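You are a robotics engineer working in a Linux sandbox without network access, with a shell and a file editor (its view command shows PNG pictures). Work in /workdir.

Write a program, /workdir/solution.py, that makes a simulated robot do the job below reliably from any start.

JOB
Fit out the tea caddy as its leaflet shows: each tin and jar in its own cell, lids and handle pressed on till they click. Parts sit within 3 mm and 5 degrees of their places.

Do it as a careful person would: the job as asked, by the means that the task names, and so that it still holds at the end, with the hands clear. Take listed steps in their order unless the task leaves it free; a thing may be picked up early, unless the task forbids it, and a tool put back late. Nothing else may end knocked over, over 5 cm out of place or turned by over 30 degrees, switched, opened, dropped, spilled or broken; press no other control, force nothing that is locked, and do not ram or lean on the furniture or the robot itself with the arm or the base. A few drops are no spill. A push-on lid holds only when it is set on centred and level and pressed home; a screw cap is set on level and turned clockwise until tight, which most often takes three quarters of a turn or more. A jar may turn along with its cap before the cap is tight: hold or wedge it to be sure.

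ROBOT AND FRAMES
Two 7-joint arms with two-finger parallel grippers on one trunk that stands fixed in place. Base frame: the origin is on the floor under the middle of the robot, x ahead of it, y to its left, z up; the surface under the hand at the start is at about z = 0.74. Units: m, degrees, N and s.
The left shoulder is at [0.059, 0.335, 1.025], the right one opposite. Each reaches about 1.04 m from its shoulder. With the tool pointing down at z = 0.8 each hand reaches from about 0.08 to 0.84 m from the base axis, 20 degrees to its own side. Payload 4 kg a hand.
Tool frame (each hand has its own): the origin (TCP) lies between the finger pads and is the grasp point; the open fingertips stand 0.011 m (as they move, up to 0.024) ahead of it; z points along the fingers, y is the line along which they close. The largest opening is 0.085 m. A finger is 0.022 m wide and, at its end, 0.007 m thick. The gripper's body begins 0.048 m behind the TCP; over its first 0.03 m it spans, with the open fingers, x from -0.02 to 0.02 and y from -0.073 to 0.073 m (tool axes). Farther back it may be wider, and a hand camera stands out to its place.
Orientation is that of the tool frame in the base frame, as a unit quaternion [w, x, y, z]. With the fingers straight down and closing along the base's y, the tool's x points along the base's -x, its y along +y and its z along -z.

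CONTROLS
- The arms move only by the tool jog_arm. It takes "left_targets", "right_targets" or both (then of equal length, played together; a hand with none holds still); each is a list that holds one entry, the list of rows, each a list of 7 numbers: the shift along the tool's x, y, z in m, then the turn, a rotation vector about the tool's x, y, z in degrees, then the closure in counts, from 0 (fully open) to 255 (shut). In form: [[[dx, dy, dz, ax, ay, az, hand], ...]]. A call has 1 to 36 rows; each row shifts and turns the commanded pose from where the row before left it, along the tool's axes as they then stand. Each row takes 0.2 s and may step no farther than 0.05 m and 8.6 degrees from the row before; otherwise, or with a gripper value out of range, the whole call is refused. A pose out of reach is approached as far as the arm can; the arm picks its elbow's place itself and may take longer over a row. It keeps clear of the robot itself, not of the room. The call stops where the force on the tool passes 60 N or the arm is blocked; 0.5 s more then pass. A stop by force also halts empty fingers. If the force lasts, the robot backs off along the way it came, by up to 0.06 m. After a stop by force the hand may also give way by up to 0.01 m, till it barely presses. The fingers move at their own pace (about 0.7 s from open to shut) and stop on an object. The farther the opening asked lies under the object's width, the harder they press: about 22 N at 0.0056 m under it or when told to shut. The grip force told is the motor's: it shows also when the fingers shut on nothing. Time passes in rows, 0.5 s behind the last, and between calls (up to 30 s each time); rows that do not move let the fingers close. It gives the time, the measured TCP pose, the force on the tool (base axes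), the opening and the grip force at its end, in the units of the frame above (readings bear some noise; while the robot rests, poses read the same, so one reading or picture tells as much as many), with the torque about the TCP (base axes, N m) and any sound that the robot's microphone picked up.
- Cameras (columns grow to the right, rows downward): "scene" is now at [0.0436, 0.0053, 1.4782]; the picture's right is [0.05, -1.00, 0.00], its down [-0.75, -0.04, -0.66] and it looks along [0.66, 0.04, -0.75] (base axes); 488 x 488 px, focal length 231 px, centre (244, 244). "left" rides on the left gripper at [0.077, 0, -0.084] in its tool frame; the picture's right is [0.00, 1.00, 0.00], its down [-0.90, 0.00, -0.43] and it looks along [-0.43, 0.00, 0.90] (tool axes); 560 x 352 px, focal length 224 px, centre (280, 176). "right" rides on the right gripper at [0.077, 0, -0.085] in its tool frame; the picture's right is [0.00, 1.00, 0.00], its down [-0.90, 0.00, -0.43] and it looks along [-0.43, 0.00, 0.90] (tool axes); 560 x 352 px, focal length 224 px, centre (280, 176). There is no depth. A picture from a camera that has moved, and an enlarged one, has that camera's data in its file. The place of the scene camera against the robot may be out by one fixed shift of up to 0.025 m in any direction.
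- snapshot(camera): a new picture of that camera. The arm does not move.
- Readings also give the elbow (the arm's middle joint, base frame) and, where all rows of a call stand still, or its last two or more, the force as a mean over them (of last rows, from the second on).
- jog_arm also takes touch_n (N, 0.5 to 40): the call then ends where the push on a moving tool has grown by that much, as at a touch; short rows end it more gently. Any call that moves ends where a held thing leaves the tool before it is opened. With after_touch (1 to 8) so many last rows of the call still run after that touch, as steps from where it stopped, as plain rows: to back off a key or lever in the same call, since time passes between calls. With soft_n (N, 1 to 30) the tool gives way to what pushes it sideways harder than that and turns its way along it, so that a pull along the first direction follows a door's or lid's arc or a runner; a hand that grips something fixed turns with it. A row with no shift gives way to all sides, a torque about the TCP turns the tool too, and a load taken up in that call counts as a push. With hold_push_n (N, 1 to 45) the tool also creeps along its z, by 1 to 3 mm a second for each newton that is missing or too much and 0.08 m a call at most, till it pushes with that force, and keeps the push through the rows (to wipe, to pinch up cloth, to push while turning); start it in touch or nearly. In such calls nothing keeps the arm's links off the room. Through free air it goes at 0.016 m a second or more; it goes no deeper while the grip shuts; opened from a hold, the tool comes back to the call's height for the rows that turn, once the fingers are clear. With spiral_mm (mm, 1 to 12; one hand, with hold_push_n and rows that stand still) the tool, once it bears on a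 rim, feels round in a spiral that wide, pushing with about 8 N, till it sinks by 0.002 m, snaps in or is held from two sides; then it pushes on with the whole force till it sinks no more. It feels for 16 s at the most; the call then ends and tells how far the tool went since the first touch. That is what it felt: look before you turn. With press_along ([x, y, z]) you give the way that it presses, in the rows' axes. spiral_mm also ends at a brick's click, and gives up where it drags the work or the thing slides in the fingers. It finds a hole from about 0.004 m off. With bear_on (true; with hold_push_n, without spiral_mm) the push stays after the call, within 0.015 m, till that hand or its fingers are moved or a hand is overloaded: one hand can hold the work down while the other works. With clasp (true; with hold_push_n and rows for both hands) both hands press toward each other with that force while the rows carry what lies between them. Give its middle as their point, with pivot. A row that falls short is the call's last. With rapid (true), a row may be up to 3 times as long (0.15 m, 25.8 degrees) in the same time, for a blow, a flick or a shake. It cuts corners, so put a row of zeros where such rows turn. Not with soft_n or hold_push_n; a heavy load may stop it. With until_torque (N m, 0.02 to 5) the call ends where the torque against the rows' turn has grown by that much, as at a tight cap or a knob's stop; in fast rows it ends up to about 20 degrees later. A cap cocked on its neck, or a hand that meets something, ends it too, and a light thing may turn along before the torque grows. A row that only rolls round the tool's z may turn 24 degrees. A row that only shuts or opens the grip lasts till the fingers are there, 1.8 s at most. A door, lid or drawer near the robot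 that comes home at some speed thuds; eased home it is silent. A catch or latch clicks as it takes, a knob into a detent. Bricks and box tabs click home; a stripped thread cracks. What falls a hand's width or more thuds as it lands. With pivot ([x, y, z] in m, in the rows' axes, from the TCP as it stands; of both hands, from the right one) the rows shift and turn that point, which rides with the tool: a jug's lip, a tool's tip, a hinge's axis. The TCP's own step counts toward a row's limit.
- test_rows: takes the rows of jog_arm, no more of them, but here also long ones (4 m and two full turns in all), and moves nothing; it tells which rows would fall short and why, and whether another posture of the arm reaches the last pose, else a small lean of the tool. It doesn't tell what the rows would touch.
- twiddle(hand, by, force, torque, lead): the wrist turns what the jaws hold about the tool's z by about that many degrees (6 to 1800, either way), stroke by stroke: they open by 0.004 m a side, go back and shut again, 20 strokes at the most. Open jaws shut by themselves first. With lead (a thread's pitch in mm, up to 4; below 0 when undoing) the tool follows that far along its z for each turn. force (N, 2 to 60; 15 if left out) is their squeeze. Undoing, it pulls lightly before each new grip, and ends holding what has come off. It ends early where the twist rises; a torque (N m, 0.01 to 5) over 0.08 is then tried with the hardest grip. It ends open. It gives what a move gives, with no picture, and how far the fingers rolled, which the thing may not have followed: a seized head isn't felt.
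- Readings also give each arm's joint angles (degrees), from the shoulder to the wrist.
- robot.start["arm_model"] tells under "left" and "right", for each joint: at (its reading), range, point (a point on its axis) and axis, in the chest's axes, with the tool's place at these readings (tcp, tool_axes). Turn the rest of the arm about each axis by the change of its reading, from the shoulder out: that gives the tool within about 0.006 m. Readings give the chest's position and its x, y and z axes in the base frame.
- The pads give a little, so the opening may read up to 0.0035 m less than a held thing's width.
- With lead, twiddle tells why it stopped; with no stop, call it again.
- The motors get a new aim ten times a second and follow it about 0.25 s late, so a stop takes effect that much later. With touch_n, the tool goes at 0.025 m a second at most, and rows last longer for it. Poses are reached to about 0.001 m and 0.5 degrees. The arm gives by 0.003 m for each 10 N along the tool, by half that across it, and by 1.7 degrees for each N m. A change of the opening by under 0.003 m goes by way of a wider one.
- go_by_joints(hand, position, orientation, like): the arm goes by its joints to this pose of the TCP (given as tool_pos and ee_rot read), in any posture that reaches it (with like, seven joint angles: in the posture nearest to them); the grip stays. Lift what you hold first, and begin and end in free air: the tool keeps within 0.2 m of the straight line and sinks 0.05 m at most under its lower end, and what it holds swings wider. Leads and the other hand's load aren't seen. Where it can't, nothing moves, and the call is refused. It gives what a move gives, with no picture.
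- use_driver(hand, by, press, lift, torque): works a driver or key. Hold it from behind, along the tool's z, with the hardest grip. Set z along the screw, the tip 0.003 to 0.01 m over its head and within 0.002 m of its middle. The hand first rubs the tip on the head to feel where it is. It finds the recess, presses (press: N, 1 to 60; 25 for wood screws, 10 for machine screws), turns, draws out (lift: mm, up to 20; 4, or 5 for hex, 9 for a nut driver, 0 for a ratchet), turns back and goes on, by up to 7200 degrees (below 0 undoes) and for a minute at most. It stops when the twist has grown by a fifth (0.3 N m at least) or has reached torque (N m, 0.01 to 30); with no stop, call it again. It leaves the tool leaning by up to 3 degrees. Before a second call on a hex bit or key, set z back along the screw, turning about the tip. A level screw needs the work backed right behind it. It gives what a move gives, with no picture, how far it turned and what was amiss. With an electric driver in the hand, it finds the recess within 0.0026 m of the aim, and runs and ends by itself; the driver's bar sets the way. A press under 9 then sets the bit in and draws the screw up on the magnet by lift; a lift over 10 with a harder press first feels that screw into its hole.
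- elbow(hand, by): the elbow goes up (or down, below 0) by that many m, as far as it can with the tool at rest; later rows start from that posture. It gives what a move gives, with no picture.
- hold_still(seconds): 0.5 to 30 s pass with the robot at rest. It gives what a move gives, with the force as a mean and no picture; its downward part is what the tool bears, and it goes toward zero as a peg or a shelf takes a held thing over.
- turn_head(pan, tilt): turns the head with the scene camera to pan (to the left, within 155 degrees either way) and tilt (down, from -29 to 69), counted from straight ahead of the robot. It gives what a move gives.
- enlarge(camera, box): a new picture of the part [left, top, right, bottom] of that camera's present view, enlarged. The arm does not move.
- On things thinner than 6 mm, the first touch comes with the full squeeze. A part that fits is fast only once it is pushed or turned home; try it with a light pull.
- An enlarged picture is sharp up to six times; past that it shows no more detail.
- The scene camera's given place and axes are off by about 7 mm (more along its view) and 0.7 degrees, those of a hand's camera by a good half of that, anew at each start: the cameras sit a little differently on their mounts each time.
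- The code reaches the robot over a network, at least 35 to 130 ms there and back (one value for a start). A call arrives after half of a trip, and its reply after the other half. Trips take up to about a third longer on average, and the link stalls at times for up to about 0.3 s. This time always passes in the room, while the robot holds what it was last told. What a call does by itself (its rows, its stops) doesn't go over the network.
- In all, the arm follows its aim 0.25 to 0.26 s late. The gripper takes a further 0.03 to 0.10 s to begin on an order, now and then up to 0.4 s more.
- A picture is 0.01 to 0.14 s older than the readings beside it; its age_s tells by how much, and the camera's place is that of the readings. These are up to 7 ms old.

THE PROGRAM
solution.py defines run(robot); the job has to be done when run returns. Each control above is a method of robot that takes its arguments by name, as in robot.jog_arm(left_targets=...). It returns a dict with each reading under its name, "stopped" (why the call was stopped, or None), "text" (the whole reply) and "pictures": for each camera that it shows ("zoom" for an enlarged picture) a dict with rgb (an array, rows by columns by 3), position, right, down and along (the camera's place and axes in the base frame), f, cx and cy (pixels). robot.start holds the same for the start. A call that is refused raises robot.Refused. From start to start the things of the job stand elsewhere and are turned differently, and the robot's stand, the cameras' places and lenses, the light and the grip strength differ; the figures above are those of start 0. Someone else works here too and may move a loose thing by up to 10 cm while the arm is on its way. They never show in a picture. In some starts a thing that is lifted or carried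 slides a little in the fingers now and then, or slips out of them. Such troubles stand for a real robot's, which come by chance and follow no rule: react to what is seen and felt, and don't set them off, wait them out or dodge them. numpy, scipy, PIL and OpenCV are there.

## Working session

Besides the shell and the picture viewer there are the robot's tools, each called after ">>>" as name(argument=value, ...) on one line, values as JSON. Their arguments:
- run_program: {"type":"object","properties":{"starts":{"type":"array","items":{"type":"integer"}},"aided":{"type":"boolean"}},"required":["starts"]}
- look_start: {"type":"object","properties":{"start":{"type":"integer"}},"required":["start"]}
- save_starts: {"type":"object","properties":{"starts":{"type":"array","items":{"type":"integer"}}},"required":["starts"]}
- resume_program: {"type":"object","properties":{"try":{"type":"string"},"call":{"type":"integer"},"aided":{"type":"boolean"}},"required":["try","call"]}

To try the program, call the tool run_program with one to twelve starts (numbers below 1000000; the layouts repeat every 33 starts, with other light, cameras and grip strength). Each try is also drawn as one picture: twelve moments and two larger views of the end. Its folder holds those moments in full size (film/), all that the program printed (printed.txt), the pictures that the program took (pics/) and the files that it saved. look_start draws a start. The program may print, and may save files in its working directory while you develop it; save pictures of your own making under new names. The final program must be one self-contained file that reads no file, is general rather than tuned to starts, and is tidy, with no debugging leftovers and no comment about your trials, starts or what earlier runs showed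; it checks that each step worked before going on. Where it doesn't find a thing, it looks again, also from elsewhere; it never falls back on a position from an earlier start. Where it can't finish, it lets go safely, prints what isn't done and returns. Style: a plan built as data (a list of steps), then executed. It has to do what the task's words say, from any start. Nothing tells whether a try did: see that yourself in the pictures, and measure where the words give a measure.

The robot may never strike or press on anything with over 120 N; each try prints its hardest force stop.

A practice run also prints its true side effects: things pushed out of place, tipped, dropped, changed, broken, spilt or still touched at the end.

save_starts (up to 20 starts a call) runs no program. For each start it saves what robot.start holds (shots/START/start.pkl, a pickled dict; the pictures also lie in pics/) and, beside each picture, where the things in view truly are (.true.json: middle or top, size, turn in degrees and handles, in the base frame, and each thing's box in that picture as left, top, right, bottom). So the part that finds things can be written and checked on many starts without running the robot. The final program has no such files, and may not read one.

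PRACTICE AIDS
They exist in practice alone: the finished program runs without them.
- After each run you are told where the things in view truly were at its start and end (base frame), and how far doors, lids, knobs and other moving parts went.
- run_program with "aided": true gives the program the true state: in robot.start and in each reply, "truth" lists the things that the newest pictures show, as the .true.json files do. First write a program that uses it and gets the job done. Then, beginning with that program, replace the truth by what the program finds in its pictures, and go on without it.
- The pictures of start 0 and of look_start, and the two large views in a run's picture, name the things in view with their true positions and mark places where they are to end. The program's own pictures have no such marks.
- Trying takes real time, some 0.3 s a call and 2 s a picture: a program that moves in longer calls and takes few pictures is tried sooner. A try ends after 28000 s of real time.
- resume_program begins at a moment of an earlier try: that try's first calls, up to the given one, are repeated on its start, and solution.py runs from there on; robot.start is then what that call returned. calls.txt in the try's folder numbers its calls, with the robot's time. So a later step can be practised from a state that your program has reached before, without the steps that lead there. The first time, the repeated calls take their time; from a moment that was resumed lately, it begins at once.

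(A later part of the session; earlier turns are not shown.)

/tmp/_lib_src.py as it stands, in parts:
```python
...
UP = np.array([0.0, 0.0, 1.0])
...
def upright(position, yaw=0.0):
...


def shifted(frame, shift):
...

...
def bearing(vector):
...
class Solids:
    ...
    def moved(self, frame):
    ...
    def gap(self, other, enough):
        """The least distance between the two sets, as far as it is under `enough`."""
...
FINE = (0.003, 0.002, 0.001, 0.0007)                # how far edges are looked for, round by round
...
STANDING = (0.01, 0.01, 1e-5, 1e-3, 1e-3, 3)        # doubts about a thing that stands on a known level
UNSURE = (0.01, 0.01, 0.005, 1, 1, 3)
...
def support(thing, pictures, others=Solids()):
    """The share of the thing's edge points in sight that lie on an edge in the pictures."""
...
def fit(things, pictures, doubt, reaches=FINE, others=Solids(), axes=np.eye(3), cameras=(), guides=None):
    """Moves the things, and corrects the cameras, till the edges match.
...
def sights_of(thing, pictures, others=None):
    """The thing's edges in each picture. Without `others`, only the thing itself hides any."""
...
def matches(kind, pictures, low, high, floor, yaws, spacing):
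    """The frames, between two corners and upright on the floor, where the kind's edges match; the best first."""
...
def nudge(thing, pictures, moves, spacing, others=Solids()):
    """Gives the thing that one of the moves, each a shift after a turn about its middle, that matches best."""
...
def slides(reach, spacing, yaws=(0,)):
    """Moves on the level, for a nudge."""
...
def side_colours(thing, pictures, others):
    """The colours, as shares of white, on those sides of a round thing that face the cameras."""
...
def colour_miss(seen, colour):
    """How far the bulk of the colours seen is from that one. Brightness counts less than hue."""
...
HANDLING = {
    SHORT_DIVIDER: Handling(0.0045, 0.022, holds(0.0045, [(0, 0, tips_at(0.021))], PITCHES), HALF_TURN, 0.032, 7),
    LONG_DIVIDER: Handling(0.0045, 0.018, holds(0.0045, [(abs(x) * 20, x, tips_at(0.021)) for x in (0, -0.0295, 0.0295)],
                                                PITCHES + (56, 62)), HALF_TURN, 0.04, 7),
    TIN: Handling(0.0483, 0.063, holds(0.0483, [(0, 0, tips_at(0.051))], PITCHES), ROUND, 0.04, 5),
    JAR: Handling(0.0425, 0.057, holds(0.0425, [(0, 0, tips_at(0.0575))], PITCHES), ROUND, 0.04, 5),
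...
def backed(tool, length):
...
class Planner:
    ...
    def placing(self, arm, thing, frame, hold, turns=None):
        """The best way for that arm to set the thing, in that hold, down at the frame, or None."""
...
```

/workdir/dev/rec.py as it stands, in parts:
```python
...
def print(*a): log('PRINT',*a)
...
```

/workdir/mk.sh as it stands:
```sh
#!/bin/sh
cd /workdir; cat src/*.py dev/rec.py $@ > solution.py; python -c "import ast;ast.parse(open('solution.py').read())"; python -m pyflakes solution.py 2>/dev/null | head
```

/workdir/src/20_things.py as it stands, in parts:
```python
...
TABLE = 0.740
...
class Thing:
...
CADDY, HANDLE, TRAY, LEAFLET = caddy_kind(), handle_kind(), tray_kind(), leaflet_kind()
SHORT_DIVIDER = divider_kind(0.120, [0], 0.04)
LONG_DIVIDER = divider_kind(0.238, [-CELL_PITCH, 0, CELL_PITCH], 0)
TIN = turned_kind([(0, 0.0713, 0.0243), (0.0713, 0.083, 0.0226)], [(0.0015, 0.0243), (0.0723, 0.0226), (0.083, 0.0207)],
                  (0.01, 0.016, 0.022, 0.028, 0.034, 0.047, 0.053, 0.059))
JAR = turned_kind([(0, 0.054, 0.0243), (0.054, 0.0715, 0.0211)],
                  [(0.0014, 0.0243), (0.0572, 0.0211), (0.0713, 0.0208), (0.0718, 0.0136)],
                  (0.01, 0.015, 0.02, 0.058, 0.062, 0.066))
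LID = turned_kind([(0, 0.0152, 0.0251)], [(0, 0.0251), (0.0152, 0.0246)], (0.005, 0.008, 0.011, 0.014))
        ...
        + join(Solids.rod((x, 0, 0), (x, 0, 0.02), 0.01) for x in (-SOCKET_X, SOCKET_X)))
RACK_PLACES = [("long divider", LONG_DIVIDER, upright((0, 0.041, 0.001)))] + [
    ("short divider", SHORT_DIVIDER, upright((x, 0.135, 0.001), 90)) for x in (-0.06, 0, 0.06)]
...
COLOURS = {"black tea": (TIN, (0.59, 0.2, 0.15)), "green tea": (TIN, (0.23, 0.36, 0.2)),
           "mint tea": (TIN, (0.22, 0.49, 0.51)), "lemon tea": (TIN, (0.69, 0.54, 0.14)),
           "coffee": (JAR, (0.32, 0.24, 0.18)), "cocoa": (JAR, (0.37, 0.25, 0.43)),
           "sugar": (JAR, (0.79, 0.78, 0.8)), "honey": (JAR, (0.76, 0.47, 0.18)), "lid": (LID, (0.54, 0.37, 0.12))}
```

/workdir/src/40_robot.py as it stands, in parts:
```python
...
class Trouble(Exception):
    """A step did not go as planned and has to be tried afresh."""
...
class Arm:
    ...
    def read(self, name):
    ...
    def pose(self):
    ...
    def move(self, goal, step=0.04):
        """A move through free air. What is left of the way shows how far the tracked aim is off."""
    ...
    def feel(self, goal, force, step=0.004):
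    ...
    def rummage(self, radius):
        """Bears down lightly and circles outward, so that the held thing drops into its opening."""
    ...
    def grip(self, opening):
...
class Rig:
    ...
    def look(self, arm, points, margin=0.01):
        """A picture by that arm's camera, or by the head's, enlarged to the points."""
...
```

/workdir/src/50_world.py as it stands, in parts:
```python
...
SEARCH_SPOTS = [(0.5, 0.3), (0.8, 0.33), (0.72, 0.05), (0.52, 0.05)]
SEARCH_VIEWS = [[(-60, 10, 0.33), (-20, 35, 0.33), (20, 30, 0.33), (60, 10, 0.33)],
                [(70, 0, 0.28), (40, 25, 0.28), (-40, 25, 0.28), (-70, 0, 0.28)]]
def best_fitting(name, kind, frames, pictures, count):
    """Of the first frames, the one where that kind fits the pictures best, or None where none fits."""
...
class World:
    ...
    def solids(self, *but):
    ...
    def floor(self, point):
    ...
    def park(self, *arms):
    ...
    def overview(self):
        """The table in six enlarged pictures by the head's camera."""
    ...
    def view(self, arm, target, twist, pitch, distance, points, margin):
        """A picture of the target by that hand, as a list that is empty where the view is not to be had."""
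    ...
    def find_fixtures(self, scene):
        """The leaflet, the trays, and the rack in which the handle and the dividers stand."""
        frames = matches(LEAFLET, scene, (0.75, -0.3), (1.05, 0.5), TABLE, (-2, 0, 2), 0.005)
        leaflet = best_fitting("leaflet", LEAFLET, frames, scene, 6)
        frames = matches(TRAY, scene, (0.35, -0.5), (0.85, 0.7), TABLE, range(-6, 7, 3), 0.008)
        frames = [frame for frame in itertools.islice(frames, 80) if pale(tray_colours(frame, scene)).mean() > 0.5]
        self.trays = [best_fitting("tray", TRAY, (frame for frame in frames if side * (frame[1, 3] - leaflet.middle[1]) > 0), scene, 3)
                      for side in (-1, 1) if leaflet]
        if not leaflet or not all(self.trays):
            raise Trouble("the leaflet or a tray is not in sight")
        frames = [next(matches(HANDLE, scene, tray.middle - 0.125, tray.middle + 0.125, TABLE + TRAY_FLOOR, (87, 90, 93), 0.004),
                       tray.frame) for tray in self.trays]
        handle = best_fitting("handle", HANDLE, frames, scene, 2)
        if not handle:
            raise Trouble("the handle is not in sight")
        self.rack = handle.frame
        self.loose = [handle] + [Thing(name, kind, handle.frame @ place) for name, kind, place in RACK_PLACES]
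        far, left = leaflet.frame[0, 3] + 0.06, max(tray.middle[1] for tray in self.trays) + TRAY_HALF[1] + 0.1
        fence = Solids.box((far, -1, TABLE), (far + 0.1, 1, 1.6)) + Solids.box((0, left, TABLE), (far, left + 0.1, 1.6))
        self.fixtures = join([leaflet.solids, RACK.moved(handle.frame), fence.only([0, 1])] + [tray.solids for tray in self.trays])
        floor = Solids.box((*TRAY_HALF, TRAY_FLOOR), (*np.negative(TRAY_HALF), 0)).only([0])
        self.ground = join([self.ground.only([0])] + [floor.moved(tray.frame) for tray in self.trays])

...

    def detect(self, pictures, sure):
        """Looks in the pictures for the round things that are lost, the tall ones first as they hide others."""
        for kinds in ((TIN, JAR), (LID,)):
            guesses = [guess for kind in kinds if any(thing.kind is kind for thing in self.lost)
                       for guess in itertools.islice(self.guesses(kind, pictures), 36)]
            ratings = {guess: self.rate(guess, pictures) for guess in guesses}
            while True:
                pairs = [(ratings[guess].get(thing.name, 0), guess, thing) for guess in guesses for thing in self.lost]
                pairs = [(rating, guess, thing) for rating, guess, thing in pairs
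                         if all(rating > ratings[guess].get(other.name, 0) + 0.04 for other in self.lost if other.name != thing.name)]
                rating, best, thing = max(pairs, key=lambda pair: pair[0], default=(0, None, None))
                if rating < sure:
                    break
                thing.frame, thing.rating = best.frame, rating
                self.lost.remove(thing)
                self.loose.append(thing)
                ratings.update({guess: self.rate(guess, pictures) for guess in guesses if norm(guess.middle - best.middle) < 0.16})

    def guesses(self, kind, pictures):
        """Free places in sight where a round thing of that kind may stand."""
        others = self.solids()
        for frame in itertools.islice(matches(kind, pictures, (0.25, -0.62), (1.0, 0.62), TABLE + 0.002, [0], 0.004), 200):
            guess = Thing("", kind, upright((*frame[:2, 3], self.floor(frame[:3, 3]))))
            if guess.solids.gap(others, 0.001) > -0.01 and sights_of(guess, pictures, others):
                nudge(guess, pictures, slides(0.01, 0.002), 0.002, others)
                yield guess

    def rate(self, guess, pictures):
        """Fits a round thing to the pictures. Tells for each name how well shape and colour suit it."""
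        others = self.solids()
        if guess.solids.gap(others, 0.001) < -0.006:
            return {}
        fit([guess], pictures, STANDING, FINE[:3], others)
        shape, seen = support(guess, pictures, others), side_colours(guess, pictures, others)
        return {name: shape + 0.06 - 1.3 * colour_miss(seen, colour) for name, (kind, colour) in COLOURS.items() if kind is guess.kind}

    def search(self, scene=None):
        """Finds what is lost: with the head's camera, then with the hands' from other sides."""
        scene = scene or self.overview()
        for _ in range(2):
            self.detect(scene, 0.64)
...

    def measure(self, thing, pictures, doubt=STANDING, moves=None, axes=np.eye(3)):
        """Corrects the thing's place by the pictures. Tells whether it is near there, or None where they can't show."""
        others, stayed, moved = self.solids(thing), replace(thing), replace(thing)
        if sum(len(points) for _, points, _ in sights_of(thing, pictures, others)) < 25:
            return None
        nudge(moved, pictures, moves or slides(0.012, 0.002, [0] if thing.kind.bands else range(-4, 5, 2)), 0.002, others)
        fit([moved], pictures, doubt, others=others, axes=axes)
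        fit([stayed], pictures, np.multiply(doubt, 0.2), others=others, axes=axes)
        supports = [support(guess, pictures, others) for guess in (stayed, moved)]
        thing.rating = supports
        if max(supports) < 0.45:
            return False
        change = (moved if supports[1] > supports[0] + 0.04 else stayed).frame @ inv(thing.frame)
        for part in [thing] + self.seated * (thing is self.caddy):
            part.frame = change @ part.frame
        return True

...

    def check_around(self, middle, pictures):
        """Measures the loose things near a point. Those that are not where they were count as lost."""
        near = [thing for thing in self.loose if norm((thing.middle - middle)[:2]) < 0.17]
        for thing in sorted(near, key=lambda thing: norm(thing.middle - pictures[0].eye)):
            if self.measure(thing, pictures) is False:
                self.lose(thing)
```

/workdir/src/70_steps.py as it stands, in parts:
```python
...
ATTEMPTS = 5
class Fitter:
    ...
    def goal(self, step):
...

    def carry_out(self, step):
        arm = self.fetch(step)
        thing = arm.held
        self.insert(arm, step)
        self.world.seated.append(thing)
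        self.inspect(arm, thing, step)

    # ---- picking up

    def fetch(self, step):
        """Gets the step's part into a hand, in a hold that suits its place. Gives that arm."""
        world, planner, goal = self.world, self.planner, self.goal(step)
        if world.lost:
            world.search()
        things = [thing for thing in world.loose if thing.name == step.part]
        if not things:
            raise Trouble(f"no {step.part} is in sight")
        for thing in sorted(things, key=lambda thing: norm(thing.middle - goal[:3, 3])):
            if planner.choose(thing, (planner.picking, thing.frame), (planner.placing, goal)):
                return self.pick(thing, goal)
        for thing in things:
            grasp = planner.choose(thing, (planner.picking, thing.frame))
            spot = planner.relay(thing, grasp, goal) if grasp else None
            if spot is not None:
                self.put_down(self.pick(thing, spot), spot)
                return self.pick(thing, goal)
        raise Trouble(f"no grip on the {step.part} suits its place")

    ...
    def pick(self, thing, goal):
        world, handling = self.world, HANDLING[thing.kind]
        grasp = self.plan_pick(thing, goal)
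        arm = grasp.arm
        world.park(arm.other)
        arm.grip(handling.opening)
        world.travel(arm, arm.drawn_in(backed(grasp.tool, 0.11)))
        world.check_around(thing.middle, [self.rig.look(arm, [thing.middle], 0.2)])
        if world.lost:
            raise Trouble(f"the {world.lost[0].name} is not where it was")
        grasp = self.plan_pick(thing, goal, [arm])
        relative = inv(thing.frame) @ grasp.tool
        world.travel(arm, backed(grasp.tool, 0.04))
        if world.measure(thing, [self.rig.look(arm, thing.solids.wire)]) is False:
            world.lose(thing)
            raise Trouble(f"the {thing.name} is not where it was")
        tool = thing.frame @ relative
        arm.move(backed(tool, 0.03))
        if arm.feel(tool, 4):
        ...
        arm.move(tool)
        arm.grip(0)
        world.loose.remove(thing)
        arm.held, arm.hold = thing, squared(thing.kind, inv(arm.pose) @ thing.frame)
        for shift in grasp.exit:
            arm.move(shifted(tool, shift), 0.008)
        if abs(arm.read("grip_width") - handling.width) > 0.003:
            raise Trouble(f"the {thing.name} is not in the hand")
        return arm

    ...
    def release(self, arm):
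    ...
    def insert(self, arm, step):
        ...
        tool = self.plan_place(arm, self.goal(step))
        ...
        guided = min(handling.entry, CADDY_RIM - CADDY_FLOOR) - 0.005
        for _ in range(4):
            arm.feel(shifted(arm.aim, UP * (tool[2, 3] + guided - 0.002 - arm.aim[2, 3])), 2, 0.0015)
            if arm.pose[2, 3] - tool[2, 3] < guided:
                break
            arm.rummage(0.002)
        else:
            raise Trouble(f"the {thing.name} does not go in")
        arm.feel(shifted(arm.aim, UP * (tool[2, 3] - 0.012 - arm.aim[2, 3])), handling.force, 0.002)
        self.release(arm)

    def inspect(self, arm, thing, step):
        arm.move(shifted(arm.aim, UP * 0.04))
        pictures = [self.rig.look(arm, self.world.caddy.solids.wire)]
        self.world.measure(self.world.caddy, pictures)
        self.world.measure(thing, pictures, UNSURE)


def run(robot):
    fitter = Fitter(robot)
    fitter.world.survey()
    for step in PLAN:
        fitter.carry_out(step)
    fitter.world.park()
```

```bash
cd /workdir; cut -c1-210 runs/014_start0/log.txt | tail -n +30
```

```text
41 enlarge {'camera': 'left'} 
43 65.4 jog l 8  [0.3597, 0.4802, 1.0698] F [1.0, -0.4, -0.9] w 0.0854  
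   D [('black tea', 0.67, [644.0, -306.0, 786.0]), ('green tea', 0.74, [425.0, -82.0, 781.0]), ('mint tea', 0.83, [691.0, -448.0, 781.0]), ('lemon tea', 0.83, [919.0, -173.0, 782.0]), ('coffee', 0.86, [546.0, -
   D [] lost []
== STEP 0 short divider call 43 t 65.4 cpu 20
44 78.7 jog l 1  [0.3596, 0.4804, 1.0698] F [-0.3, -0.2, 1.5] w 0.0217  
46 81.0 jog l 8  [0.6047, 0.3479, 0.9192] F [-0.5, 0.5, -0.3] w 0.0217  
47 81.8 jog l 1  [0.6045, 0.3483, 0.9022] F [0.8, 0.6, 1.9] w 0.0216  
48 snapshot {'camera': 'left'} 
   M  handle None None d [0. 0. 0.] [-0.  0.  0.] 
   M  long divider True [0.83, 0.83] d [-0.6 -0.1  0. ] [-0. -0. -0.] err [-0.5 -2.1 -0.1] yaw 0.0 lean 0.0/0
   M  short divider True [0.94, 0.82] d [-0.4  1.1  0. ] [-0.  -0.  -0.4] err [-0.3 -1.  -0.1] yaw -0.4 lean 0.0/0
   M  short divider True [0.86, 0.87] d [0.2 1.3 0. ] [-0. -0.  0.] err [ 0.3 -0.7 -0.1] yaw 0.0 lean 0.0/0
   M  short divider True [0.93, 0.91] d [-0.4  1.4  0. ] [ 0. -0.  0.] err [-0.3 -0.6 -0.1] yaw 0.1 lean 0.0/0
49 83.3 jog l 2  [0.6074, 0.3501, 0.8307] F [-0.6, -0.1, 0.9] w 0.0222  
50 enlarge {'camera': 'left'} 
   M  short divider True [0.81, 0.92] d [1.9 0.8 0. ] [0.  0.  0.4] err [ 1.6 -0.2 -0.1] yaw 0.0 lean 0.0/0
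51 84.3 jog l 1  [0.6073, 0.3497, 0.8207] F [0.6, -0.2, -0.2] w 0.0213  
52 86.6 jog l 8 {'touch_n': 4} [0.6066, 0.3502, 0.7922] F [0.1, -0.2, 0.0] w 0.0219  
53 87.3 jog l 1  [0.6064, 0.3499, 0.7919] F [-0.5, 0.8, 0.5] w 0.0219  
54 88.3 jog l 1  [0.6064, 0.35, 0.7919] F [-0.1, 1.0, 0.6] w 0.0047  
55 89.7 jog l 4  [0.606, 0.3499, 0.8223] F [-0.7, -0.1, -0.3] w 0.0047  
56 91.1 jog l 4  [0.6065, 0.3498, 0.8515] F [-0.2, 0.1, -0.3] w 0.0047  
57 91.9 jog l 1  [0.6078, 0.3498, 0.8883] F [1.1, 0.2, 0.0] w 0.0047  
59 94.7 jog l 11  [0.5247, 0.1218, 0.9084] F [0.5, 1.3, -0.3] w 0.0047  
60 enlarge {'camera': 'left'} 
   M  caddy True [0.92, 0.92] d [ 0.1 -0.3  0. ] [-0.  0.  0.] err [ 0.  -1.2 -0.1] yaw -0.5 lean 0.0/0
61 enlarge {'camera': 'left'} 
   M held short divider True [0.92, 0.96] d [-0.8  1.  -3.9] [-1.2  0.3  0.1] err [-0.1 -0.4 -1.5] yaw 0.3 lean 1.1/1
62 96.2 jog l 2  [0.5258, 0.1199, 0.8434] F [0.3, -0.7, 0.7] w 0.0047  
63 97.0 jog l 1  [0.5263, 0.1198, 0.8431] F [0.6, -0.3, 0.2] w 0.0047  
64 enlarge {'camera': 'left'} 
   M  caddy True [0.94, 0.94] d [0.  0.5 0. ] [-0.  0. -0.] err [ 0.  -0.7 -0.1] yaw -0.5 lean 0.0/0
65 enlarge {'camera': 'left'} 
   M held short divider True [0.96, 0.95] d [0.4 0.1 0.4] [-0.1  0.  -0. ] err [ 0.1 -0.6 -0.3] yaw 0.5 lean 0.3/1
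66 98.2 jog l 1  [0.5266, 0.121, 0.8351] F [0.1, -0.1, 0.2] w 0.0047  
67 99.0 jog l 1  [0.5271, 0.1211, 0.8353] F [-0.4, 0.0, -0.1] w 0.0047  
68 101.0 jog l 8 {'touch_n': 2} [0.5269, 0.121, 0.8282] F [0.0, -0.7, 0.3] w 0.0047 : the force on the tool changed by as much 
69 106.5 jog l 25 {'hold_push_n': 2} [0.5271, 0.1206, 0.8128] F [0.1, 0.8, -0.7] w 0.0047  
70 108.9 jog l 8 {'touch_n': 2} [0.5272, 0.1201, 0.8244] F [-0.7, -0.4, -0.9] w 0.0047  
71 113.0 jog l 19 {'touch_n': 7} [0.5273, 0.1208, 0.7985] F [-0.5, 0.9, 0.6] w 0.0047 ): the force on the tool changed by as muc 
72 113.9 jog l 1  [0.5273, 0.1208, 0.7984] F [-0.2, 0.0, -0.2] w 0.012  
73 115.7 jog l 6  [0.5268, 0.1211, 0.8382] F [0.1, 0.4, 1.1] w 0.012  
74 116.7 jog l 2  [0.5275, 0.1214, 0.8785] F [0.2, -0.3, -0.8] w 0.012  
75 enlarge {'camera': 'left'} 
   M  caddy True [0.94, 0.94] d [0.1 0.5 0. ] [-0.  0.  0.] err [ 0.2 -0.3 -0.1] yaw -0.4 lean 0.0/0
   M  short divider True [1.0, 0.96] d [-0.3  0.   0.1] [-0.  -0.  -0.1] err [-0.2 -0.2 -0.9] yaw -0.4 lean 0.2/0
== STEP 1 short divider call 75 t 116.7 cpu 21
76 118.0 jog l 1  [0.5274, 0.1211, 0.8781] F [0.0, 0.4, 0.1] w 0.0221  
78 120.9 jog l 11  [0.6072, 0.4095, 0.9006] F [-0.2, -0.6, -0.1] w 0.0221  
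79 snapshot {'camera': 'left'} 
   M  handle None None d [0. 0. 0.] [-0.  0.  0.] 
   M  long divider True [0.93, 0.92] d [-0.3  0.4  0. ] [-0.   0.   0.1] err [-0.7 -1.7 -0.1] yaw 0.1 lean 0.0/0
   M  short divider True [0.95, 0.96] d [ 0.4  0.6 -0. ] [ 0.  0. -0.] err [ 0.7 -0.1 -0.1] yaw 0.0 lean 0.0/0
   M  short divider True [0.86, 0.86] d [-0.1  0.3 -0. ] [-0.  -0.  -0.1] err [-0.4 -0.3 -0.1] yaw -0.0 lean 0.0/0
80 122.2 jog l 2  [0.6063, 0.4098, 0.8309] F [-0.4, 0.4, 0.7] w 0.0221  
81 123.0 jog l 1  [0.6068, 0.4098, 0.8306] F [0.4, -0.1, 0.0] w 0.0221  
82 enlarge {'camera': 'left'} 
   M  short divider True [0.9, 0.9] d [ 0.1 -0.5 -0. ] [-0. -0.  0.] err [ 0.8 -0.6 -0.1] yaw 0.1 lean 0.0/0
83 124.0 jog l 1  [0.6065, 0.41, 0.8211] F [0.4, 0.0, 0.3] w 0.0221  
84 126.2 jog l 8 {'touch_n': 4} [0.6063, 0.4095, 0.7931] F [0.5, 1.0, -0.1] w 0.0221  
85 127.0 jog l 1  [0.6062, 0.4095, 0.7931] F [-0.5, 0.5, 0.1] w 0.0221  
86 128.2 jog l 1  [0.6062, 0.4097, 0.7932] F [-0.2, 1.2, 0.7] w 0.0046  
87 129.5 jog l 4  [0.6047, 0.4092, 0.8219] F [0.6, 0.5, -0.6] w 0.0002  
88 130.3 jog l 4  [0.6047, 0.4093, 0.8226] F [0.1, -0.5, 0.6] w 0.0002 : the held thing left the tool; the comman 
!! TROUBLE the left arm was stopped: stopped in row 2 (left hand): the held thing left the tool; the commanded pose is now the measured one
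Traceback (most recent call last):
  File "solution.py", line 1464, in run
    try: _run(REC)
         ~~~~^^^^^
  File "solution.py", line 1391, in run
    fitter.carry_out(step)
    ~~~~~~~~~~~~~~~~^^^^^^
  File "solution.py", line 1455, in carry
    k=[s is step for s in PLAN].index(True); save_state(self); log(f'== STEP {k} {step.part} call {REC.n} t {REC.t} cpu {_time.process_time():.0f}'); return _carry(self,step)
                                                                                                                                                             ~~~~~~^^^^^^^^^^^
  File "solution.py", line 1263, in carry_out
    arm = self.fetch(step)
  File "solution.py", line 1281, in fetch
    return self.pick(thing, goal)
           ~~~~~~~~~^^^^^^^^^^^^^
  File "solution.py", line 1321, in pick
    arm.move(shifted(tool, shift), 0.008)
    ~~~~~~~~^^^^^^^^^^^^^^^^^^^^^^^^^^^^^
  File "solution.py", line 761, in move
    self.follow(self.way_to(goal, step))
    ~~~~~~~~~~~^^^^^^^^^^^^^^^^^^^^^^^^^
  File "solution.py", line 754, in follow
    raise Trouble(f"the {self.side} arm was stopped: {stop}")
<run_path>.Trouble: the left arm was stopped: stopped in row 2 (left hand): the held thing left the tool; the commanded pose is now the measured one

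== END 88 130.3 cpu 22 real 182
```

```bash
cd /workdir; python - <<'E'
s=open('src/50_world.py').read()
old=s[s.index('    def detect('):s.index('    def measure(')]
new='''    def detect(self, pictures, sure):
        """Looks in the pictures for the things that are lost, the tall ones first as they hide others."""
        for kinds in ((HANDLE,), (LONG_DIVIDER, SHORT_DIVIDER), (TIN, JAR), (LID,)):
            guesses = [guess for kind in kinds if any(thing.kind is kind for thing in self.lost)
                       for guess in itertools.islice(self.guesses(kind, pictures), 36)]
            ratings = {guess: self.rate(guess, pictures) for guess in guesses}
            while True:
                pairs = [(ratings[guess][thing.name], guess, thing) for guess in guesses for thing in self.lost
                         if self.suits(thing.name, ratings[guess])]
                rating, best, thing = max(pairs, key=lambda pair: pair[0], default=(0, None, None))
                if rating < sure:
                    break
                thing.frame, thing.rating = best.frame, rating
                self.lost.remove(thing)
                self.loose.append(thing)
                ratings.update({guess: self.rate(guess, pictures) for guess in guesses if norm(guess.middle - best.middle) < 0.16})

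    def suits(self, name, ratings):
        """Whether that name is rated clearly over those of the other lost things, and not under any."""
        lost = [thing.name for thing in self.lost]
        return name in ratings and all(ratings[name] > rating + (0.04 if other in lost else -0.03)
                                       for other, rating in ratings.items() if other != name)

    def guesses(self, kind, pictures):
        """Free places in sight where a thing of that kind may stand."""
        others = self.solids()
        if not kind.bands:
            yield from (Thing(name, kind, self.rack @ place) for name, its_kind, place in RACK_PLACES if its_kind is kind)
            return
        for frame in itertools.islice(matches(kind, pictures, (0.25, -0.62), (1.0, 0.62), TABLE + 0.002, [0], 0.004), 200):
            guess = Thing("", kind, upright((*frame[:2, 3], self.floor(frame[:3, 3]))))
            if guess.solids.gap(others, 0.001) > -0.01 and sights_of(guess, pictures, others):
                nudge(guess, pictures, slides(0.01, 0.002), 0.002, others)
                yield guess

    def rate(self, guess, pictures):
        """Fits a thing to the pictures. Tells for each name how well shape and colour suit it."""
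        others = self.solids()
        if not guess.kind.bands:
            taken = any(norm(thing.middle - guess.middle) < 0.01 for thing in self.loose)
            fit([guess], pictures, STANDING, FINE[:3], others)
            return {} if taken else {guess.name: support(guess, pictures, others)}
        if guess.solids.gap(others, 0.001) < -0.006:
            return {}
        fit([guess], pictures, STANDING, FINE[:3], others)
        shape, seen = support(guess, pictures, others), side_colours(guess, pictures, others)
        return {name: shape + 0.06 - 1.3 * colour_miss(seen, colour) for name, (kind, colour) in COLOURS.items() if kind is guess.kind}

    def search(self, scene=None):
        """Finds what is lost: with the head's camera, then with the hands' from other sides."""
        if not scene:
            scene = self.overview()
            self.find_caddy(scene)
            self.check_around(self.caddy.middle, scene, 1.0)
        for _ in range(2):
            self.detect(scene, 0.64)
        for views, arm in itertools.product(SEARCH_VIEWS, (self.rig.right, self.rig.left)):
            if self.lost:
                self.park()
                spots = [np.array([x, y * arm.sign, TABLE + 0.03]) for x, y in SEARCH_SPOTS]
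                self.detect([picture for spot, view in zip(spots, views) for picture in self.view(arm, spot, *view, [spot], 1)], 0.56)

    def find_caddy(self, scene):
        """Follows the caddy, with all that is in it, to where it has been moved."""
        if not self.measure(self.caddy, scene):
            middle, yaws = self.caddy.middle, bearing(self.caddy.frame[:, 0]) + np.arange(-60, 61, 3)
            found = best_fitting("caddy", CADDY, matches(CADDY, scene, middle - 0.13, middle + 0.13, TABLE, yaws, 0.005), scene, 4)
            if not found:
                raise Trouble("the caddy is not in sight")
            self.shift(self.caddy, found.frame)

    def shift(self, thing, frame):
        change = frame @ inv(thing.frame)
        for part in [thing] + self.seated * (thing is self.caddy):
            part.frame = change @ part.frame

'''
s=s.replace(old,new)
s=s.replace('''        change = (moved if supports[1] > supports[0] + 0.04 else stayed).frame @ inv(thing.frame)
        for part in [thing] + self.seated * (thing is self.caddy):
            part.frame = change @ part.frame
        return True''','''        self.shift(thing, (moved if supports[1] > supports[0] + 0.04 else stayed).frame)
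        return True''')
s=s.replace("def check_around(self, middle, pictures):","def check_around(self, middle, pictures, radius):").replace("[:2]) < 0.17]","[:2]) < radius]")
s=s.replace('''        self.loose = [handle] + [Thing(name, kind, handle.frame @ place) for name, kind, place in RACK_PLACES]''','''        self.loose = [Thing(name, kind, self.rack @ place) for name, kind, place in RACK_PLACES]''')
open('src/50_world.py','w').write(s)
s=open('src/20_things.py').read()
s=s.replace('''RACK_PLACES = [("long divider"''','''RACK_PLACES = [("handle", HANDLE, pose()), ("long divider"''')
open('src/20_things.py','w').write(s)

s=open('src/70_steps.py').read()
old=s[s.index('    def carry_out('):s.index('    # ---- picking up')]
s=s.replace(old,'''    def carry_out(self, step):
        """Tries the step till it is done. Tells whether it is."""
        for attempt in range(ATTEMPTS):
            try:
                if attempt:
                    self.recover()
                self.insert(self.fetch(step), step)
                return True
            except Trouble as trouble:
                print(f"{step.part}: {trouble}")
        return False

    def recover(self):
        """Takes the hands up and out of the way, and sees where everything is now."""
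        for arm in self.rig.arms:
            arm.aim = arm.pose
            if arm.held and not self.holds(arm):
                self.world.lost.append(arm.held)
                arm.held = None
            if arm.aim[2, 3] < TABLE + 0.2:
                arm.move(shifted(arm.aim, UP * 0.06), 0.01)
        self.world.search()

    def holds(self, arm):
        return arm.read("grip_width") > 0.5 * HANDLING[arm.held.kind].width

''')
s=s.replace('''        if world.lost:
            world.search()
        things''','''        for arm in self.rig.arms:
            if arm.held and planner.placing(arm, arm.held, goal, arm.hold):
                return arm
        things''')
s=s.replace('''        world.check_around(thing.middle, [self.rig.look(arm, [thing.middle], 0.2)])
        if world.lost:
            raise Trouble(f"the {world.lost[0].name} is not where it was")
''','''        known = len(world.loose)
        world.check_around(thing.middle, [self.rig.look(arm, [thing.middle], 0.2)], 0.17)
        if len(world.loose) < known:
            raise Trouble(f"the {world.lost[-1].name} is not where it was")
''')
s=s.replace('''        arm.grip(0)
        world.loose.remove(thing)
''','''        arm.grip(0)
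        if not -0.003 < arm.read("grip_width") - handling.width < (0.009 if thing.kind is LONG_DIVIDER else 0.003):
            arm.grip(handling.opening)
            arm.move(backed(tool, 0.04), 0.01)
            raise Trouble(f"the fingers did not close on the {thing.name}")
        world.loose.remove(thing)
''')
s=s.replace('''        if abs(arm.read("grip_width") - handling.width) > 0.003:
            raise Trouble(f"the {thing.name} is not in the hand")
''','''            if not self.holds(arm):
                raise Trouble(f"the {thing.name} slipped out of the hand")
''')
old=s[s.index('        for _ in range(4):\n            arm.feel'):s.index('def run(')]
s=s.replace(old,'''        for _ in range(4):
            if not arm.feel(shifted(arm.aim, UP * (tool[2, 3] + guided - 0.002 - arm.aim[2, 3])), 2, 0.0015):
                break
            if arm.pose[2, 3] - tool[2, 3] > guided:
                arm.rummage(0.002)
            if arm.pose[2, 3] - tool[2, 3] < guided:
                break
        else:
            raise Trouble(f"the {thing.name} does not go in")
        arm.feel(shifted(arm.aim, UP * (tool[2, 3] - 0.012 - arm.aim[2, 3])), handling.force, 0.002)
        self.release(arm)
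        world.seated.append(thing)
        self.inspect(arm, thing, step)

    def inspect(self, arm, thing, step):
        arm.move(shifted(arm.aim, UP * 0.04))
        pictures = [self.rig.look(arm, self.world.caddy.solids.wire)]
        self.world.measure(self.world.caddy, pictures)
        thing.frame = self.goal(step)
        self.world.measure(thing, pictures, UNSURE)


''')
s=s.replace('''        fitter.carry_out(step)
''','''        if not fitter.carry_out(step):
            break
''')
open('src/70_steps.py','w').write(s)
E
./mk.sh
```

```text
(no output)
```

>>> run_program(starts=[0,1,2,3], aided=true)

```text
start 0: the program ran to its end; ended at 747 s after 547 calls; force stops 0; side effects: caddy tin3 is still touched; picture: runs/015_start0/film.png
truly, at the start (base frame, m): tea caddy middle [0.468, 0.113, 0.761], turned -170.0 degrees; short divider middle [0.605, 0.47, 0.766], turned 0.0 degrees; short divider middle [0.605, 0.41, 0.766], turned 0.0 degrees; short divider middle [0.605, 0.35, 0.766], turned 0.0 degrees; long divider middle [0.699, 0.41, 0.766], turned -90.0 degrees; black tea tin middle [0.644, -0.305, 0.787], turned -26.0 degrees; green tea tin middle [0.425, -0.081, 0.782], turned -51.0 degrees; mint tea tin middle [0.691, -0.447, 0.782], turned 108.0 degrees; lemon tea tin middle [0.919, -0.171, 0.782], turned 112.0 degrees; coffee jar middle [0.546, -0.156, 0.781], turned 118.0 degrees; cocoa jar middle [0.789, -0.376, 0.776], turned 76.0 degrees; sugar jar middle [0.65, -0.173, 0.781], turned 21.0 degrees; honey jar middle [0.839, -0.284, 0.776], turned -118.0 degrees; tin lid middle [0.446, -0.188, 0.748], turned -102.0 degrees; tin lid middle [0.682, -0.004, 0.748], turned 134.0 degrees; tin lid middle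 [0.56, -0.256, 0.753], turned 90.0 degrees
truly, at the end (base frame, m): tea caddy middle [0.468, 0.114, 0.761], turned -170.0 degrees; short divider middle [0.41, 0.104, 0.77], turned -80.0 degrees; short divider middle [0.468, 0.114, 0.77], turned -80.0 degrees; short divider middle [0.51, 0.134, 0.771], turned -81.0 degrees; long divider middle [0.467, 0.114, 0.787], turned 10.0 degrees; black tea tin middle [0.562, 0.098, 0.792], turned -55.0 degrees; green tea tin middle [0.502, 0.082, 0.801], turned -43.0 degrees; mint tea tin middle [0.444, 0.078, 0.792], turned 163.0 degrees; lemon tea tin middle [0.353, -0.469, 1.036], turned 21.0 degrees; coffee jar middle [0.546, -0.156, 0.781], turned 118.0 degrees; cocoa jar middle [0.789, -0.376, 0.776], turned 76.0 degrees; sugar jar middle [0.65, -0.173, 0.781], turned 21.0 degrees; honey jar middle [0.839, -0.284, 0.776], turned -118.0 degrees; tin lid middle [0.446, -0.188, 0.748], turned -102.0 degrees; tin lid middle [0.682, -0.004, 0.748], turned 134.0 degrees; tin lid middle [0.56, -0.256, 0.753], turned 90.0 degrees

start 1: the program ran to its end; ended at 389 s after 271 calls; force stops 0; side effects: none; picture: runs/015_start1/film.png
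truly, at the start (base frame, m): tea caddy middle [0.511, 0.063, 0.761], turned 161.0 degrees; short divider middle [0.605, 0.42, 0.766], turned 0.0 degrees; short divider middle [0.605, 0.36, 0.766], turned 0.0 degrees; short divider middle [0.605, 0.3, 0.766], turned 0.0 degrees; long divider middle [0.699, 0.36, 0.766], turned -90.0 degrees; black tea tin middle [0.719, -0.162, 0.787], turned 171.0 degrees; green tea tin middle [0.869, -0.434, 0.782], turned -85.0 degrees; mint tea tin middle [0.719, -0.086, 0.782], turned -8.0 degrees; lemon tea tin middle [0.72, -0.234, 0.787], turned -90.0 degrees; coffee jar middle [0.831, -0.231, 0.776], turned 175.0 degrees; cocoa jar middle [0.722, 0.001, 0.776], turned -81.0 degrees; sugar jar middle [0.442, -0.181, 0.776], turned -150.0 degrees; honey jar middle [0.58, -0.256, 0.781], turned -171.0 degrees; tin lid middle [0.364, -0.188, 0.748], turned -4.0 degrees; tin lid middle [0.679, -0.473, 0.748], turned -38.0 degrees; tin lid middle [0.57, -0.163, 0.753], turned -108.0 degrees
truly, at the end (base frame, m): tea caddy middle [0.511, 0.063, 0.761], turned 161.0 degrees; short divider middle [0.455, 0.082, 0.77], turned -109.0 degrees; short divider middle [0.512, 0.063, 0.77], turned -109.0 degrees; short divider middle [0.567, 0.043, 0.77], turned -109.0 degrees; long divider middle [0.609, 0.354, 0.763], turned -81.0 degrees; black tea tin middle [0.719, -0.162, 0.787], turned 171.0 degrees; green tea tin middle [0.869, -0.434, 0.782], turned -85.0 degrees; mint tea tin middle [0.719, -0.086, 0.782], turned -8.0 degrees; lemon tea tin middle [0.72, -0.234, 0.787], turned -90.0 degrees; coffee jar middle [0.831, -0.231, 0.776], turned 175.0 degrees; cocoa jar middle [0.722, 0.001, 0.776], turned -81.0 degrees;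 sugar jar middle [0.442, -0.181, 0.776], turned -150.0 degrees; honey jar middle [0.58, -0.256, 0.781], turned -171.0 degrees; tin lid middle [0.364, -0.188, 0.748], turned -4.0 degrees; tin lid middle [0.679, -0.473, 0.748], turned -38.0 degrees; tin lid middle [0.57, -0.163, 0.753], turned -108.0 degrees

start 2: the program ran to its end; ended at 1063 s after 908 calls; force stops 0; side effects: none; picture: runs/015_start2/film.png
truly, at the start (base frame, m): tea caddy middle [0.455, 0.067, 0.761], turned 6.0 degrees; short divider middle [0.605, 0.47, 0.766], turned 0.0 degrees; short divider middle [0.605, 0.41, 0.766], turned 0.0 degrees; short divider middle [0.605, 0.35, 0.766], turned 0.0 degrees; long divider middle [0.699, 0.41, 0.766], turned -90.0 degrees; black tea tin middle [0.72, -0.291, 0.787], turned 117.0 degrees; green tea tin middle [0.901, -0.31, 0.782], turned 6.0 degrees; mint tea tin middle [0.361, -0.119, 0.782], turned -116.0 degrees; lemon tea tin middle [0.697, 0.082, 0.782], turned -86.0 degrees; coffee jar middle [0.64, -0.328, 0.781], turned -90.0 degrees; cocoa jar middle [0.624, -0.255, 0.781], turned -167.0 degrees; sugar jar middle [0.716, -0.119, 0.781], turned 13.0 degrees; honey jar middle [0.883, -0.221, 0.776], turned 5.0 degrees; tin lid middle [0.467, -0.232, 0.748], turned -77.0 degrees; tin lid middle [0.449, -0.107, 0.748], turned 71.0 degrees; tin lid middle [0.816, -0.377, 0.748], turned -57.0 degrees
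truly, at the end (base frame, m): tea caddy middle [0.455, 0.067, 0.761], turned 6.0 degrees; short divider middle [0.515, 0.072, 0.77], turned -84.0 degrees; short divider middle [0.455, 0.067, 0.77], turned -84.0 degrees; short divider middle [0.397, 0.061, 0.77], turned -84.0 degrees; long divider middle [0.455, 0.067, 0.77], turned 5.0 degrees; black tea tin middle [0.362, 0.088, 0.792], turned 168.0 degrees; green tea tin middle [0.422, 0.096, 0.792], turned 132.0 degrees; mint tea tin middle [0.48, 0.1, 0.792], turned -66.0 degrees; lemon tea tin middle [0.538, 0.106, 0.792], turned -96.0 degrees; coffee jar middle [0.37, 0.029, 0.786], turned 6.0 degrees; cocoa jar middle [0.429, 0.034, 0.786], turned 139.0 degrees; sugar jar middle [0.489, 0.04, 0.786], turned 138.0 degrees; honey jar middle [0.547, 0.046, 0.786], turned 130.0 degrees; tin lid middle [0.422, 0.096, 0.83], turned -41.0 degrees; tin lid middle [0.362, 0.088, 0.83], turned 121.0 degrees; tin lid middle [0.538, 0.106, 0.83], turned -37.0 degrees

start 3: the program ran to its end; ended at 655 s after 482 calls; force stops 0; side effects: none; picture: runs/015_start3/film.png
truly, at the start (base frame, m): tea caddy middle [0.471, 0.142, 0.761], turned 175.0 degrees; short divider middle [0.605, 0.47, 0.766], turned 0.0 degrees; short divider middle [0.605, 0.41, 0.766], turned 0.0 degrees; short divider middle [0.605, 0.35, 0.766], turned 0.0 degrees; long divider middle [0.699, 0.41, 0.766], turned -90.0 degrees; black tea tin middle [0.844, -0.188, 0.782], turned 125.0 degrees; green tea tin middle [0.677, 0.08, 0.782], turned 39.0 degrees; mint tea tin middle [0.72, -0.328, 0.787], turned -90.0 degrees; lemon tea tin middle [0.72, -0.184, 0.787], turned -90.0 degrees; coffee jar middle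 [0.65, -0.266, 0.781], turned -107.0 degrees; cocoa jar middle [0.89, -0.279, 0.776], turned -24.0 degrees; sugar jar middle [0.369, -0.214, 0.776], turned -111.0 degrees; honey jar middle [0.809, -0.306, 0.776], turned -107.0 degrees; tin lid middle [0.565, -0.01, 0.748], turned -43.0 degrees; tin lid middle [0.663, -0.442, 0.748], turned -172.0 degrees; tin lid middle [0.412, -0.088, 0.748], turned 136.0 degrees
truly, at the end (base frame, m): tea caddy middle [0.471, 0.142, 0.761], turned 175.0 degrees; short divider middle [0.413, 0.148, 0.77], turned -95.0 degrees; short divider middle [0.472, 0.142, 0.77], turned -95.0 degrees; short divider middle [0.53, 0.137, 0.77], turned -95.0 degrees; long divider middle [0.472, 0.142, 0.77], turned -5.0 degrees; black tea tin middle [0.557, 0.104, 0.792], turned 180.0 degrees; green tea tin middle [0.706, 0.135, 0.765], turned -27.0 degrees; mint tea tin middle [0.72, -0.328, 0.787], turned -90.0 degrees; lemon tea tin middle [0.72, -0.184, 0.787], turned -90.0 degrees; coffee jar middle [0.65, -0.266, 0.781], turned -107.0 degrees; cocoa jar middle [0.89, -0.279, 0.776], turned -24.0 degrees; sugar jar middle [0.369, -0.214, 0.776], turned -111.0 degrees; honey jar middle [0.809, -0.306, 0.776], turned -107.0 degrees; tin lid middle [0.565, -0.01, 0.748], turned -43.0 degrees; tin lid middle [0.663, -0.442, 0.748], turned -172.0 degrees; tin lid middle [0.412, -0.088, 0.748], turned 136.0 degrees
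```

```bash
cd /workdir; for s in 0 1 2 3; do echo "--- $s"; grep -E "^(== END|!!|Trace|[A-Za-z]*Error)|heard" runs/015_start$s/log.txt | cut -c1-170; done
```

```text
--- 0
!! TROUBLE the long divider does not go in
!! TROUBLE the long divider does not go in
!! TROUBLE the long divider does not go in
!! TROUBLE the long divider does not go in
!! TROUBLE the black tea does not go in
!! TROUBLE the black tea does not go in
!! TROUBLE the black tea can't be set down in this hold
!! TROUBLE the lemon tea can't be set down in this hold
!! TROUBLE the lemon tea can't be set down in this hold
!! TROUBLE the lemon tea can't be set down in this hold
!! TROUBLE the lemon tea can't be set down in this hold
!! TROUBLE the lemon tea can't be set down in this hold
== END 547 747.5 cpu 80 real 1114
--- 1
!! TROUBLE the fingers did not close on the long divider
!! TROUBLE the fingers did not close on the long divider
!! TROUBLE no grip on the long divider is free
!! TROUBLE no grip on the long divider is free
!! TROUBLE no grip on the long divider is free
== END 271 388.7 cpu 74 real 530
--- 2
!! TROUBLE the handle is not where it was
413 515.3 jog l 9 {'touch_n': 14} [0.3631, 0.0875, 0.8454] F [-0.5, -0.1, 1.3] w 0.0509 : the force on the tool changed by as much {'heard': 'snap'}
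441 545.9 jog l 9 {'touch_n': 14} [0.4222, 0.0961, 0.8461] F [-0.6, 0.2, 1.6] w 0.0501 : the force on the tool changed by as much {'heard': 'snap'}
473 582.6 jog r 9 {'touch_n': 14} [0.481, 0.1003, 0.8456] F [-0.6, -0.5, 0.4] w 0.0499 ): the force on the tool changed by as muc {'heard': 'snap'}
501 616.1 jog r 9 {'touch_n': 14} [0.5359, 0.1049, 0.849] F [-0.1, -0.4, 1.4] w 0.0508 ): the force on the tool changed by as muc {'heard': 'snap'}
!! TROUBLE no handle is in sight
!! TROUBLE no handle is in sight
!! TROUBLE no handle is in sight
!! TROUBLE no handle is in sight
!! TROUBLE no handle is in sight
== END 908 1062.7 cpu 67 real 1297
--- 3
!! TROUBLE the left arm was stopped: stopped in row 4 (left hand): the held thing left the tool; the commanded pose is now the measured one
!! TROUBLE the left arm was stopped: stopped in row 1 (left hand): the held thing left the tool; the commanded pose is now the measured one
!! TROUBLE no green tea is in sight
!! TROUBLE no green tea is in sight
!! TROUBLE no green tea is in sight
== END 482 655.2 cpu 108 real 875
```

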